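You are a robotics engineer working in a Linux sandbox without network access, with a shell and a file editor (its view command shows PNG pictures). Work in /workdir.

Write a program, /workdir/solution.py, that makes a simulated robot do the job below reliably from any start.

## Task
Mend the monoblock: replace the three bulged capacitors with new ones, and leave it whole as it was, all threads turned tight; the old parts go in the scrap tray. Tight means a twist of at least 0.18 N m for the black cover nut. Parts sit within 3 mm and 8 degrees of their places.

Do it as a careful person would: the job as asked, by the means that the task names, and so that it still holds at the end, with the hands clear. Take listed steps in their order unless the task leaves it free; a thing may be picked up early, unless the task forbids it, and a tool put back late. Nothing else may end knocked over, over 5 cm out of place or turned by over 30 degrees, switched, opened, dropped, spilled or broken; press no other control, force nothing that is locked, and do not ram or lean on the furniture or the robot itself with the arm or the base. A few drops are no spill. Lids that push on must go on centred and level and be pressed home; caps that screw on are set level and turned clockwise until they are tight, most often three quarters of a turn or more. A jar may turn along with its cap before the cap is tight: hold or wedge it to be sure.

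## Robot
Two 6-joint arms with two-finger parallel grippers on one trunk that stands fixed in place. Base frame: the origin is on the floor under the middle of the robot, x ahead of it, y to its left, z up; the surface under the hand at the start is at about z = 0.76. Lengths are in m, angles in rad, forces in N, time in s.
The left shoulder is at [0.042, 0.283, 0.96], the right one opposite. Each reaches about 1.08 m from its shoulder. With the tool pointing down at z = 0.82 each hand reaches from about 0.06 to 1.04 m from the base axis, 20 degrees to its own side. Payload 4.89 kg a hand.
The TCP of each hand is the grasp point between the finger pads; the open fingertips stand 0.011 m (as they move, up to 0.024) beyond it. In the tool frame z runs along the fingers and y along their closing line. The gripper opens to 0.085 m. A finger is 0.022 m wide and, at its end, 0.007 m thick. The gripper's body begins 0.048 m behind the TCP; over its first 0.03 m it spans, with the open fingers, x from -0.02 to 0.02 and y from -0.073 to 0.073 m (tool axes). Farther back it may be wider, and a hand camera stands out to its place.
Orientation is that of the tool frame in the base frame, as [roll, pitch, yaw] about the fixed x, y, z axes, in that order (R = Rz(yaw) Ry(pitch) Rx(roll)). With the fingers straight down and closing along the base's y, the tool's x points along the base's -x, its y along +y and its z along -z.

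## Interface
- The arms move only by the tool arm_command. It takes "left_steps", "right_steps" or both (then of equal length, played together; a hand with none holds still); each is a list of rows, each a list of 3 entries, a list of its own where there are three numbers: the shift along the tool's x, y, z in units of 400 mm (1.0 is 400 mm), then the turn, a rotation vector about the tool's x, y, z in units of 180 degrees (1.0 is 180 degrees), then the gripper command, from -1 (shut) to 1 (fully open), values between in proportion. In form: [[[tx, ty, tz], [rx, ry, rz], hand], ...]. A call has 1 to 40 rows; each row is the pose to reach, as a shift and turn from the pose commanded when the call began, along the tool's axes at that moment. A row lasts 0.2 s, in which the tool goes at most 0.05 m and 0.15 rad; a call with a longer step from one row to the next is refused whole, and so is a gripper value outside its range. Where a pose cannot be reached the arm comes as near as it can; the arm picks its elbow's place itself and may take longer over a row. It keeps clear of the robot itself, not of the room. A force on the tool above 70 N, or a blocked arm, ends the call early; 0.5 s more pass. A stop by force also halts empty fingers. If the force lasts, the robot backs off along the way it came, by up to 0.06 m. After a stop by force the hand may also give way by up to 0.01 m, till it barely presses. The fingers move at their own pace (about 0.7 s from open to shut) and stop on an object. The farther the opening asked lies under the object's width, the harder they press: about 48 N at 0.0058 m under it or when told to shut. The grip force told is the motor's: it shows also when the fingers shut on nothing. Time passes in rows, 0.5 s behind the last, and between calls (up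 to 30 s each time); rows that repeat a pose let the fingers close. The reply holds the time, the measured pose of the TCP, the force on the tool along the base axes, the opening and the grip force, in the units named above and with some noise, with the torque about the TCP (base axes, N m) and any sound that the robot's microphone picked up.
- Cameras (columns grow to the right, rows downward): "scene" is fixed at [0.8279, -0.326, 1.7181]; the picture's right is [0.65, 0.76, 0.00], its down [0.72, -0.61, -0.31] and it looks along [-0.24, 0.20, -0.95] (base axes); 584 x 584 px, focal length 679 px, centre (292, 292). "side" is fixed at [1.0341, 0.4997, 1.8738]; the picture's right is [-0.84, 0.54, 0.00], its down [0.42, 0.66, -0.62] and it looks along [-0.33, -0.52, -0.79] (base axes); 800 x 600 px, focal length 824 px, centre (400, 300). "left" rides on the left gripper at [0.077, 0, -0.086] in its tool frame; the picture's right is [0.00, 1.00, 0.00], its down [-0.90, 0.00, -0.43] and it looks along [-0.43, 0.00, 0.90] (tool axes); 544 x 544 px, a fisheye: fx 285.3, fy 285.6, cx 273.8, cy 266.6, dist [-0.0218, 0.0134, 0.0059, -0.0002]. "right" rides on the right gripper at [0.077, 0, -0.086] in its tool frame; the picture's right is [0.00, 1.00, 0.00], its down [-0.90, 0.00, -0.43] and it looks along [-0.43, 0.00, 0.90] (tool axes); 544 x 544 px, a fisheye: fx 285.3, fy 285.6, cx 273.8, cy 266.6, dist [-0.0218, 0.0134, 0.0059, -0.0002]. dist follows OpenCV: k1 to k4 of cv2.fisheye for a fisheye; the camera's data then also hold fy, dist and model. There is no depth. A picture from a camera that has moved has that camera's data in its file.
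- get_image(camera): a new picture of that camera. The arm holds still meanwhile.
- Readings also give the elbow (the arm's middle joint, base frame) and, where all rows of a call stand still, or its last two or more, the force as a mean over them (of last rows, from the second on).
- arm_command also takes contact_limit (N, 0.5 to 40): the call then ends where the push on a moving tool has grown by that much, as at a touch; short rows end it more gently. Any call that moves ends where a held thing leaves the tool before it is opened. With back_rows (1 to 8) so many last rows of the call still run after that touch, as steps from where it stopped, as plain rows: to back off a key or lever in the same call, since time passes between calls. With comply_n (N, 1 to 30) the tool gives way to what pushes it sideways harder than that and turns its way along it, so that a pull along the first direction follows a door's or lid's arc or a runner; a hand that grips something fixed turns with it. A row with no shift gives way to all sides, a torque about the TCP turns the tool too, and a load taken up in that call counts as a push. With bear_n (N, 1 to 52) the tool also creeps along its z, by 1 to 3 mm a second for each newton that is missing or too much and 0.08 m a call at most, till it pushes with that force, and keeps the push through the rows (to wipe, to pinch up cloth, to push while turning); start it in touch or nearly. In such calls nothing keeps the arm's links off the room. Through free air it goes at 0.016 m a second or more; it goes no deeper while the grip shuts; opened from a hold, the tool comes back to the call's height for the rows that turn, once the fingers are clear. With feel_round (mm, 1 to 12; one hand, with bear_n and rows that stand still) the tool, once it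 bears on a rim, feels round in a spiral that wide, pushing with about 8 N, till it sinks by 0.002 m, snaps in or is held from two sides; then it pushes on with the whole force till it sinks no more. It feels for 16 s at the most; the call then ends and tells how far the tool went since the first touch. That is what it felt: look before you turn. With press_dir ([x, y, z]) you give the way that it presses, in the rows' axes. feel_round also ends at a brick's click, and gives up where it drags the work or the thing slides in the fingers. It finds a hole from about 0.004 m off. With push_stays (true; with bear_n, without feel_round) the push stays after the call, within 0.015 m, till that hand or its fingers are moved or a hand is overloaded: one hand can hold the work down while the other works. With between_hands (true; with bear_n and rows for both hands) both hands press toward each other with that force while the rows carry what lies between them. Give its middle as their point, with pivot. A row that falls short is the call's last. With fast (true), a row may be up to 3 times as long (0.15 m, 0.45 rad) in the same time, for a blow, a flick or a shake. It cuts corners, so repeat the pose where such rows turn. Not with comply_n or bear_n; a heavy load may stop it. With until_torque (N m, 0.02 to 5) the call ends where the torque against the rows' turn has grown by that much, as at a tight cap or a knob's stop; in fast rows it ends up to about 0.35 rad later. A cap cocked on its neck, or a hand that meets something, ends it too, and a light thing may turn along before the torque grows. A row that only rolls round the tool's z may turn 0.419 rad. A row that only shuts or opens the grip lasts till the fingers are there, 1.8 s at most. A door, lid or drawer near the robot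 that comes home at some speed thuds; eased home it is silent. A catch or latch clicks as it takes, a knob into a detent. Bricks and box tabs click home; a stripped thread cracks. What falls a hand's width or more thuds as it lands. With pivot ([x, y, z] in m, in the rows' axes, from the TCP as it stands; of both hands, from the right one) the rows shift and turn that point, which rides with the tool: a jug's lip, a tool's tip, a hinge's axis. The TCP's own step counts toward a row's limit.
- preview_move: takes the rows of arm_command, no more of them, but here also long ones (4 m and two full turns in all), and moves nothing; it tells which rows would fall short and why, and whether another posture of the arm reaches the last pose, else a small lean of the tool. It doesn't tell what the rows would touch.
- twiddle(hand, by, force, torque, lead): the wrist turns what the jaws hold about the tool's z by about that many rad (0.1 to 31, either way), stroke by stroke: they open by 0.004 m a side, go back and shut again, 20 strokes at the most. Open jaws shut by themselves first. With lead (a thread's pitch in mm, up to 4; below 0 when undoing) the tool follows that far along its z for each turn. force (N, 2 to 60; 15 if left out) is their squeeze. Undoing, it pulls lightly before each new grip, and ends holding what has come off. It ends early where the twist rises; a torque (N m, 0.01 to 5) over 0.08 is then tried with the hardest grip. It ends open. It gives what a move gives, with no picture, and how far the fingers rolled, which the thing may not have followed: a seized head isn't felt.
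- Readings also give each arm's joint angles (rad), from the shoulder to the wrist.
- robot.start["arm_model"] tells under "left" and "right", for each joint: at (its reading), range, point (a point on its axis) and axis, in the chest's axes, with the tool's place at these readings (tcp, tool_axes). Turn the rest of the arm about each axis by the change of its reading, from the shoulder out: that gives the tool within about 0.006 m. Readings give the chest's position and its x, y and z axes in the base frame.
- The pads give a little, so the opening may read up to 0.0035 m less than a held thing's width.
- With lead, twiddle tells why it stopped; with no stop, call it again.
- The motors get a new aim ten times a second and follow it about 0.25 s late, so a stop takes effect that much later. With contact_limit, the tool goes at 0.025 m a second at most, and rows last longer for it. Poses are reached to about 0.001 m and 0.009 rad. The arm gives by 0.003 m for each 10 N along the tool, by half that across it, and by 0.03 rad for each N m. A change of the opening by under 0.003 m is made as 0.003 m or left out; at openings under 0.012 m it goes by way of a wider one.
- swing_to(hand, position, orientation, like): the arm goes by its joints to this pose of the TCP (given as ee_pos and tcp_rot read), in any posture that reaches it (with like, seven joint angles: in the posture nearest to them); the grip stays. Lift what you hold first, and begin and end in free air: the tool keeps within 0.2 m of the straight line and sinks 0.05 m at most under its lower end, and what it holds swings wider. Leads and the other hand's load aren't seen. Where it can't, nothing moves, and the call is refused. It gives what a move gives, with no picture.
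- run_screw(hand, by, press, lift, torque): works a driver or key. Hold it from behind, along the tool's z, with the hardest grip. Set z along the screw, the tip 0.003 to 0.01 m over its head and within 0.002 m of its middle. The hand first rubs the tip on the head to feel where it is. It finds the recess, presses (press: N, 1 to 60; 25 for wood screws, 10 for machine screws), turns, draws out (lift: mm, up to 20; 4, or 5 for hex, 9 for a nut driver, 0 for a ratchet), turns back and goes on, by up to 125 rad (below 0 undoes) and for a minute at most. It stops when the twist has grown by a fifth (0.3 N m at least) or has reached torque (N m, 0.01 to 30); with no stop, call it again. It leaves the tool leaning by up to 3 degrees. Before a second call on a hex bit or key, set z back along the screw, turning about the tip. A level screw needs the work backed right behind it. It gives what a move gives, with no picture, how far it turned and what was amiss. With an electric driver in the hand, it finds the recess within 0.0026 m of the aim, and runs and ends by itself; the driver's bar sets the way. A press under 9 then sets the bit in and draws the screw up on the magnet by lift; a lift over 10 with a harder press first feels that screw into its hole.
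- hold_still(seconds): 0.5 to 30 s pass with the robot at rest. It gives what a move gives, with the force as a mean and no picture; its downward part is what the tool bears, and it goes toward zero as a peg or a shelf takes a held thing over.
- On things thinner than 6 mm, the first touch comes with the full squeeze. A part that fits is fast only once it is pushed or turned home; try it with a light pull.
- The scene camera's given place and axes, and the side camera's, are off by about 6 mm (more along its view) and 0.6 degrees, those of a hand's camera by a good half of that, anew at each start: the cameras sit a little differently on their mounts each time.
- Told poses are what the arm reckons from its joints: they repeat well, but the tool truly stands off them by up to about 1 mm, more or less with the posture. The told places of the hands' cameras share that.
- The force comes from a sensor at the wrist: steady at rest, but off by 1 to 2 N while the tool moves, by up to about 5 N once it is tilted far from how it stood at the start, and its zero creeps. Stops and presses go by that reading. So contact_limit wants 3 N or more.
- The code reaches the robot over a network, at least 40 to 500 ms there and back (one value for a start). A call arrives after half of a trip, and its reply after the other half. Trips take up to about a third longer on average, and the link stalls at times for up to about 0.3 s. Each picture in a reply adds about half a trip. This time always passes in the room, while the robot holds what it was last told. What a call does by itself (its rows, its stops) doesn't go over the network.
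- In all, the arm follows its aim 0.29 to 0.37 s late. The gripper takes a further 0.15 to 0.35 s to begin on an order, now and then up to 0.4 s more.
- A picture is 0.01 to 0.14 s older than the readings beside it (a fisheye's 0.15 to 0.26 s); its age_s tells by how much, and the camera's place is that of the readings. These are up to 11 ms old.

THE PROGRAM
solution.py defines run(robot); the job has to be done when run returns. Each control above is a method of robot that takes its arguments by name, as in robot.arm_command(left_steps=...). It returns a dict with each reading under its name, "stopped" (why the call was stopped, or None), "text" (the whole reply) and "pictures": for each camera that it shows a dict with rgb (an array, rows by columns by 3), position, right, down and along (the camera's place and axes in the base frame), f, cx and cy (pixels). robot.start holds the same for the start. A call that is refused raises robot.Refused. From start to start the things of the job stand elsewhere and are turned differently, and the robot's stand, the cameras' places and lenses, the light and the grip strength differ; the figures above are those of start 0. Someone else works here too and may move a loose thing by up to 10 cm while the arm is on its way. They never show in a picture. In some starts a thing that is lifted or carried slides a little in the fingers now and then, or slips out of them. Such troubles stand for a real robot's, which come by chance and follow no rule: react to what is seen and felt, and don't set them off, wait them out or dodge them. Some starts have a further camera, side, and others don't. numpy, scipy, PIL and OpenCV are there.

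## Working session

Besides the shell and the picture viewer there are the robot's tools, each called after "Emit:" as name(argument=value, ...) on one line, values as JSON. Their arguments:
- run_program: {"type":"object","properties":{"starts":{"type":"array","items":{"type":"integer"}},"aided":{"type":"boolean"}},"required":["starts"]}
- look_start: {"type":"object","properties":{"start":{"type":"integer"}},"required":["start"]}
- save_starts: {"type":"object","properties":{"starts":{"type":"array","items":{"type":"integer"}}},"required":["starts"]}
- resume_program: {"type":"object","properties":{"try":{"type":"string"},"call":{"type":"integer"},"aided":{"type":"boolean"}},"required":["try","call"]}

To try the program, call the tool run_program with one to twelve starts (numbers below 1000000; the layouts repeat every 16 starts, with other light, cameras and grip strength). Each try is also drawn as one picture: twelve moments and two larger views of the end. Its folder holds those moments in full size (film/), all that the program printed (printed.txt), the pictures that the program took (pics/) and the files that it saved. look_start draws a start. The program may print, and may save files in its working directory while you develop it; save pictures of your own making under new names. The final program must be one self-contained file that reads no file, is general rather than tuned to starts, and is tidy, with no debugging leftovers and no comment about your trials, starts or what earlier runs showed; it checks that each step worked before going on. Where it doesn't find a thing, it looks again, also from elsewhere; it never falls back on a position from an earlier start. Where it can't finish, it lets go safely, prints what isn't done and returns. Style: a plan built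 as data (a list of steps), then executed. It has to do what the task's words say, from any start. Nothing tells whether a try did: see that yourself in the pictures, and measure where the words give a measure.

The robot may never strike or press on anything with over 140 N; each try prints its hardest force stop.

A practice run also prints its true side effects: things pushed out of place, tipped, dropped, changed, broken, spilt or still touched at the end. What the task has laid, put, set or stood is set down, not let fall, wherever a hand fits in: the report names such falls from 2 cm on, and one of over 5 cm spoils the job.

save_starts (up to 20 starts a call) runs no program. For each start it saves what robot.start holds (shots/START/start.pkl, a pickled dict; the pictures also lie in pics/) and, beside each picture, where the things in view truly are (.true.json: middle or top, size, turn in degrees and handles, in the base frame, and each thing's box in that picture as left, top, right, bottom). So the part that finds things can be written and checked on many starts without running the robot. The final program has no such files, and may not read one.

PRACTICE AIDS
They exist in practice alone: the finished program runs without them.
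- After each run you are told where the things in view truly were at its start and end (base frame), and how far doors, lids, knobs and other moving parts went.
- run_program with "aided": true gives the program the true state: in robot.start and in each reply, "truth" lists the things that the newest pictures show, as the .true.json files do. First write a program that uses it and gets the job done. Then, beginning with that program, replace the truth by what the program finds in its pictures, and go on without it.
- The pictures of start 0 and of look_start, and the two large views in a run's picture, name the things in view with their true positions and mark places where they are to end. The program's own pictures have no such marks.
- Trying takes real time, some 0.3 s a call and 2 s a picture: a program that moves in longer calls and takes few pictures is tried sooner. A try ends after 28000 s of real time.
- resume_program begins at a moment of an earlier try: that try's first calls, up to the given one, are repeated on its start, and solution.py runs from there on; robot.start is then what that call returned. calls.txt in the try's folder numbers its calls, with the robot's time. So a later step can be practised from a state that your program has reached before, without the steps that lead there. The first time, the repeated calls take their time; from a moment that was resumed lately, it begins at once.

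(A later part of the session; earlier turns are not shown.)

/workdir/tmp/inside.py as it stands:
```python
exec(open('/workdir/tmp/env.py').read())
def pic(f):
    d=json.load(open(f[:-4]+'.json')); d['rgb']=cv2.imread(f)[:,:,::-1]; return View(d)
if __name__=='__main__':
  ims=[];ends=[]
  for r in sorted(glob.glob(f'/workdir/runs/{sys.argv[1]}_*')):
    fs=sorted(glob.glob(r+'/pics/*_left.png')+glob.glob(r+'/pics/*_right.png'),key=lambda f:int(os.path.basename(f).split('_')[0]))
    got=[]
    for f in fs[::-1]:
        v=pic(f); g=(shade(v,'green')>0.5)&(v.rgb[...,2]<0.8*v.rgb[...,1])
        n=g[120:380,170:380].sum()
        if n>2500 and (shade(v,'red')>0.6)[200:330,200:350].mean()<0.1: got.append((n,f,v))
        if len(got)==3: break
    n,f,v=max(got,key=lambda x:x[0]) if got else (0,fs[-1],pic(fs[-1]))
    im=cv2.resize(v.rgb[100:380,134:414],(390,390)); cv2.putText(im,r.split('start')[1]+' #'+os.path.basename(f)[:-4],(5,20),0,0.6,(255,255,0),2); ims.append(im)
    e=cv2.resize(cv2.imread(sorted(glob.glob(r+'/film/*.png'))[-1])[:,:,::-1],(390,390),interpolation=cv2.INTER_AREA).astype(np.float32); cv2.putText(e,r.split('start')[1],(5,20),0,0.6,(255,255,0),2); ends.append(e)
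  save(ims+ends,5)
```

Emit:
run_program(starts=[130,131,132,133,134,135])

```text
start 130: the program ran to its end; ended at 1456 s after 813 calls; force stops 0; side effects: none; picture: runs/045_start130/film.png
truly, at the start (base frame, m): finned cover middle [0.838, -0.01, 0.835], turned -90.0 degrees; new capacitor middle [0.824, -0.142, 0.784], turned 87.0 degrees; new capacitor middle [0.736, -0.165, 0.784], turned -55.0 degrees; new capacitor middle [0.946, 0.022, 0.772], turned 31.0 degrees; black cover nut middle [0.838, 0.073, 0.855], turned -90.0 degrees; black cover nut middle [0.838, -0.093, 0.855], turned -90.0 degrees; scrap tray top [0.825, -0.326, 0.776], turned 70.0 degrees; monoblock chassis middle [0.838, -0.007, 0.813], turned -90.0 degrees; scrap tray middle [0.825, -0.326, 0.784], turned 70.0 degrees; teal job board middle [0.808, -0.03, 0.772], turned -90.0 degrees; cross screwdriver middle [1.04, 0.19, 0.775], turned -6.0 degrees; flat screwdriver middle [1.05, 0.135, 0.775], turned 5.0 degrees
truly, at the end (base frame, m): finned cover middle [0.838, -0.01, 0.835], turned -90.0 degrees; new capacitor middle [0.86, -0.01, 0.805], turned -90.0 degrees; new capacitor middle [0.86, 0.032, 0.805], turned -90.0 degrees; new capacitor middle [0.86, -0.052, 0.805], turned -90.0 degrees; black cover nut middle [0.838, 0.073, 0.855], turned 164.0 degrees; black cover nut middle [0.838, -0.093, 0.855], turned 125.0 degrees; bulged capacitor middle [0.795, -0.315, 0.789], turned -111.0 degrees; bulged capacitor middle [0.833, -0.326, 0.789], turned -109.0 degrees; bulged capacitor middle [0.878, -0.318, 0.789], turned -20.0 degrees; scrap tray top [0.825, -0.326, 0.776], turned 70.0 degrees
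A cover nut is tight, at 0.23 N m.
A cover nut is tight, at 0.22 N m.
The monoblock is mended.

start 131: the program ran to its end; ended at 1371 s after 734 calls; force stops 0; side effects: none; picture: runs/045_start131/film.png
truly, at the start (base frame, m): finned cover middle [0.788, -0.01, 0.835], turned -90.0 degrees; new capacitor middle [0.73, -0.142, 0.785], turned 73.0 degrees; new capacitor middle [0.673, -0.082, 0.785], turned 21.0 degrees; new capacitor middle [0.691, -0.247, 0.785], turned -57.0 degrees; black cover nut middle [0.788, 0.073, 0.855], turned -90.0 degrees; black cover nut middle [0.788, -0.093, 0.855], turned -90.0 degrees; scrap tray top [0.773, -0.342, 0.776], turned -90.0 degrees; monoblock chassis middle [0.788, -0.007, 0.813], turned -90.0 degrees; teal job board middle [0.758, -0.03, 0.772], turned -90.0 degrees; scrap tray middle [0.773, -0.342, 0.784], turned -90.0 degrees; cross screwdriver middle [0.99, 0.19, 0.775], turned -6.0 degrees; flat screwdriver middle [1.0, 0.135, 0.775], turned 5.0 degrees; pliers middle [0.99, 0.042, 0.768], turned -10.0 degrees; insulating tape middle [0.94, -0.05, 0.769], turned -90.0 degrees
truly, at the end (base frame, m): finned cover middle [0.789, -0.008, 0.835], turned -91.0 degrees; new capacitor middle [0.81, -0.051, 0.806], turned -90.0 degrees; new capacitor middle [0.81, -0.009, 0.806], turned -90.0 degrees; new capacitor middle [0.811, 0.033, 0.806], turned -90.0 degrees; black cover nut middle [0.789, 0.074, 0.855], turned 15.0 degrees; black cover nut middle [0.788, -0.092, 0.855], turned 38.0 degrees; bulged capacitor middle [0.725, -0.368, 0.789], turned 180.0 degrees; bulged capacitor middle [0.809, -0.317, 0.789], turned -179.0 degrees; bulged capacitor middle [0.757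, -0.316, 0.789], turned -180.0 degrees; scrap tray top [0.773, -0.342, 0.776], turned -90.0 degrees; scrap tray middle [0.773, -0.342, 0.784], turned -90.0 degrees
A cover nut is tight, at 0.28 N m.
A cover nut is tight, at 0.31 N m.
The monoblock is mended.

start 132: the program ran to its end; ended at 1387 s after 779 calls; force stops 0; side effects: none; picture: runs/045_start132/film.png
truly, at the start (base frame, m): finned cover middle [0.838, -0.01, 0.835], turned -90.0 degrees; new capacitor middle [0.732, -0.107, 0.784], turned 112.0 degrees; new capacitor middle [0.709, -0.171, 0.784], turned 89.0 degrees; new capacitor middle [0.899, -0.144, 0.784], turned 29.0 degrees; black cover nut middle [0.838, 0.073, 0.855], turned -90.0 degrees; black cover nut middle [0.838, -0.093, 0.855], turned -90.0 degrees; scrap tray top [0.823, -0.342, 0.776], turned -90.0 degrees; monoblock chassis middle [0.838, -0.007, 0.813], turned -90.0 degrees; teal job board middle [0.808, -0.03, 0.772], turned -90.0 degrees
truly, at the end (base frame, m): finned cover middle [0.838, -0.011, 0.835], turned -90.0 degrees; new capacitor middle [0.86, -0.053, 0.805], turned -90.0 degrees; new capacitor middle [0.86, 0.031, 0.806], turned -90.0 degrees; new capacitor middle [0.86, -0.011, 0.805], turned -90.0 degrees; black cover nut middle [0.838, 0.073, 0.855], turned 133.0 degrees; black cover nut middle [0.838, -0.093, 0.855], turned 143.0 degrees; bulged capacitor middle [0.807, -0.356, 0.789], turned -48.0 degrees; bulged capacitor middle [0.863, -0.317, 0.789], turned 179.0 degrees; bulged capacitor middle [0.777, -0.33, 0.794], turned -170.0 degrees; scrap tray top [0.823, -0.342, 0.776], turned -90.0 degrees
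A cover nut is tight, at 0.29 N m.
A cover nut is tight, at 0.28 N m.
The monoblock is mended.

start 133: the program ran to its end; ended at 1439 s after 813 calls; force stops 0; side effects: none; picture: runs/045_start133/film.png
truly, at the start (base frame, m): finned cover middle [0.788, -0.06, 0.835], turned -90.0 degrees; new capacitor middle [0.765, -0.2, 0.784], turned 46.0 degrees; new capacitor middle [0.7, -0.312, 0.784], turned 103.0 degrees; new capacitor middle [0.844, -0.225, 0.784], turned 112.0 degrees; black cover nut middle [0.788, 0.023, 0.855], turned -90.0 degrees; black cover nut middle [0.788, -0.143, 0.855], turned -90.0 degrees; scrap tray top [0.773, -0.392, 0.776], turned -90.0 degrees; scrap tray middle [0.773, -0.392, 0.784], turned -90.0 degrees; monoblock chassis middle [0.788, -0.057, 0.813], turned -90.0 degrees; teal job board middle [0.758, -0.08, 0.772], turned -90.0 degrees
truly, at the end (base frame, m): finned cover middle [0.786, -0.061, 0.835], turned -90.0 degrees; new capacitor middle [0.809, -0.102, 0.805], turned -90.0 degrees; new capacitor middle [0.809, -0.018, 0.806], turned -90.0 degrees; new capacitor middle [0.809, -0.06, 0.806], turned -90.0 degrees; black cover nut middle [0.787, 0.023, 0.855], turned -21.0 degrees; black cover nut middle [0.787, -0.143, 0.855], turned 35.0 degrees; bulged capacitor middle [0.725, -0.371, 0.789], turned 177.0 degrees; bulged capacitor middle [0.782, -0.367, 0.789], turned 1.0 degrees; bulged capacitor middle [0.819, -0.376, 0.789], turned -180.0 degrees; scrap tray top [0.773, -0.392, 0.776], turned -90.0 degrees; scrap tray middle [0.773, -0.392, 0.784], turned -90.0 degrees
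A cover nut is tight, at 0.24 N m.
A cover nut is tight, at 0.21 N m.
The monoblock is mended.

start 134: the program ran to its end; ended at 1563 s after 762 calls; force stops 0; side effects: none; picture: runs/045_start134/film.png
truly, at the start (base frame, m): finned cover middle [0.738, -0.01, 0.835], turned -90.0 degrees; new capacitor middle [0.633, -0.15, 0.784], turned -80.0 degrees; new capacitor middle [0.636, -0.229, 0.784], turned 5.0 degrees; new capacitor middle [0.629, 0.007, 0.784], turned 45.0 degrees; black cover nut middle [0.738, 0.073, 0.855], turned -90.0 degrees; black cover nut middle [0.738, -0.093, 0.855], turned -90.0 degrees; scrap tray top [0.746, -0.341, 0.776], turned -64.0 degrees; monoblock chassis middle [0.738, -0.007, 0.813], turned -90.0 degrees; teal job board middle [0.708, -0.03, 0.772], turned -90.0 degrees; scrap tray middle [0.746, -0.341, 0.784], turned -64.0 degrees
truly, at the end (base frame, m): finned cover middle [0.738, -0.01, 0.835], turned -90.0 degrees; new capacitor middle [0.76, -0.01, 0.806], turned -90.0 degrees; new capacitor middle [0.76, 0.033, 0.806], turned -90.0 degrees; new capacitor middle [0.76, -0.051, 0.806], turned -90.0 degrees; black cover nut middle [0.739, 0.073, 0.855], turned 104.0 degrees; black cover nut middle [0.738, -0.093, 0.855], turned 25.0 degrees; bulged capacitor middle [0.719, -0.378, 0.789], turned -154.0 degrees; bulged capacitor middle [0.768, -0.303, 0.789], turned -153.0 degrees; bulged capacitor middle [0.757, -0.365, 0.789], turned -155.0 degrees; scrap tray top [0.746, -0.341, 0.776], turned -64.0 degrees; scrap tray middle [0.746, -0.341, 0.784], turned -64.0 degrees
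A cover nut is tight, at 0.29 N m.
A cover nut is tight, at 0.28 N m.
The monoblock is mended.

start 135: the program ran to its end; ended at 1642 s after 790 calls; force stops 0; side effects: none; picture: runs/045_start135/film.png
truly, at the start (base frame, m): finned cover middle [0.838, -0.01, 0.835], turned -90.0 degrees; new capacitor middle [0.723, -0.184, 0.785], turned 25.0 degrees; new capacitor middle [0.946, 0.009, 0.772], turned -159.0 degrees; new capacitor middle [0.781, -0.145, 0.785], turned -30.0 degrees; black cover nut middle [0.838, 0.073, 0.855], turned -90.0 degrees; black cover nut middle [0.838, -0.093, 0.855], turned -90.0 degrees; scrap tray top [0.769, -0.316, 0.776], turned -88.0 degrees; scrap tray middle [0.769, -0.316, 0.784], turned -88.0 degrees
truly, at the end (base frame, m): finned cover middle [0.838, -0.011, 0.835], turned -90.0 degrees; new capacitor middle [0.86, -0.011, 0.806], turned -90.0 degrees; new capacitor middle [0.86, -0.052, 0.806], turned -90.0 degrees; new capacitor middle [0.86, 0.032, 0.805], turned -90.0 degrees; black cover nut middle [0.838, 0.073, 0.855], turned 157.0 degrees; black cover nut middle [0.838, -0.093, 0.855], turned 94.0 degrees; bulged capacitor middle [0.732, -0.324, 0.789], turned -163.0 degrees; bulged capacitor middle [0.806, -0.338, 0.789], turned -179.0 degrees; bulged capacitor middle [0.769, -0.316, 0.794], turned -178.0 degrees; scrap tray top [0.769, -0.316, 0.776], turned -88.0 degrees; scrap tray middle [0.769, -0.316, 0.784], turned -88.0 degrees
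A cover nut is tight, at 0.22 N m.
A cover nut is tight, at 0.21 N m.
The monoblock is mended.
```

```bash
cd /workdir && python3 tmp/inside.py 045; cmp solution.py final_v3.py && echo same; cat runs/04[45]_*/printed.txt | grep -v "is tight" | sort | uniq -c; cat runs/04[45]_*/printed.txt | grep -o "at 0\.[0-9]*" | sort | sed -n '1p;$p'; grep -l slipped runs/04[45]_*/printed.txt | wc -l
```

```text
same
     16 The monoblock is mended.
      1 fit a new capacitor: something is in the fingers' way to the new capacitor
      2 fit a new capacitor: the new capacitor slipped out of the fingers
      2 lift off the cover: the cover slipped out of the fingers
      1 pull a bulged capacitor and scrap it: the bulged capacitor slipped out of the fingers
      3 put the cover back: the cover slipped out of the fingers
      1 unscrew a cover nut: the cover nut slipped out of the fingers
at 0.21
at 0.31
6
```

View /workdir/tmp/a.jpg

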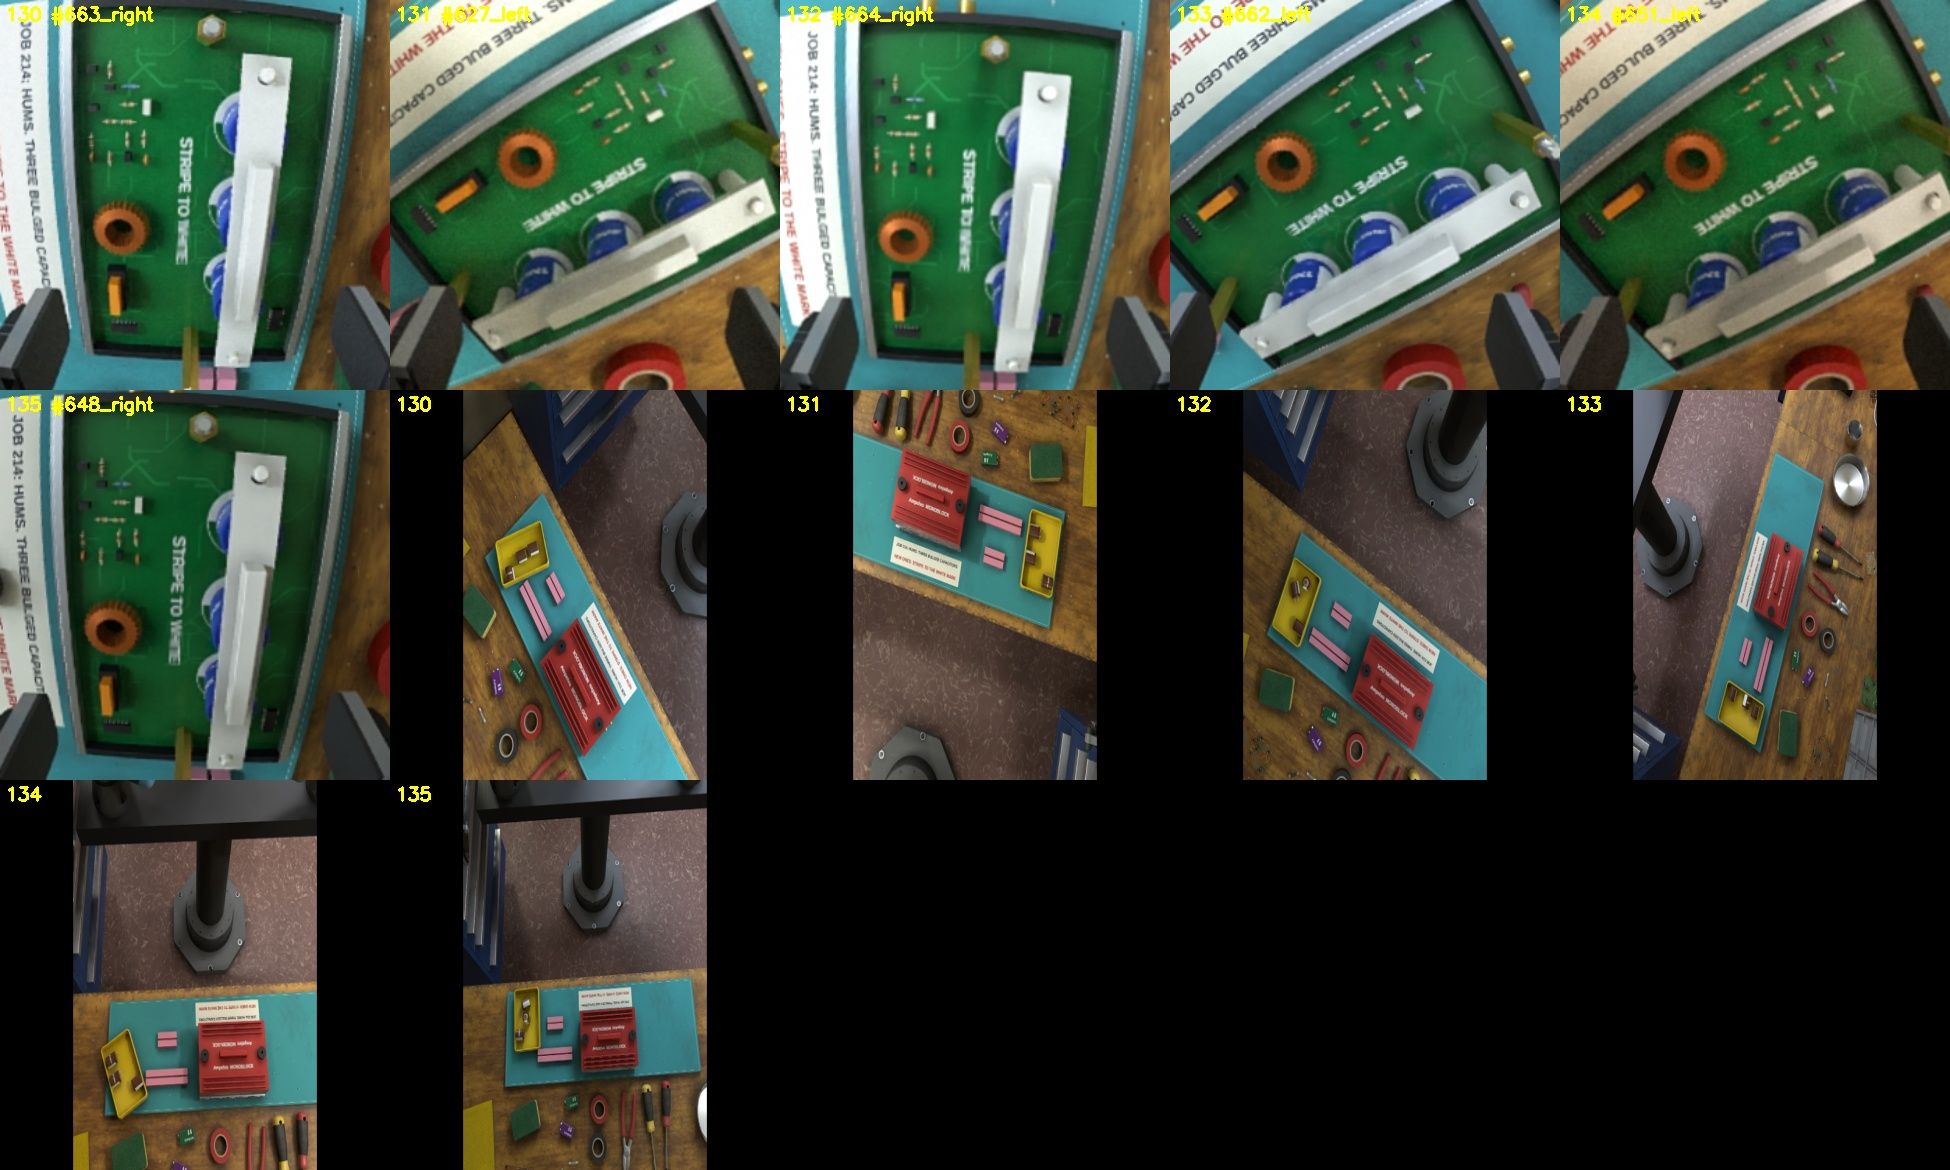

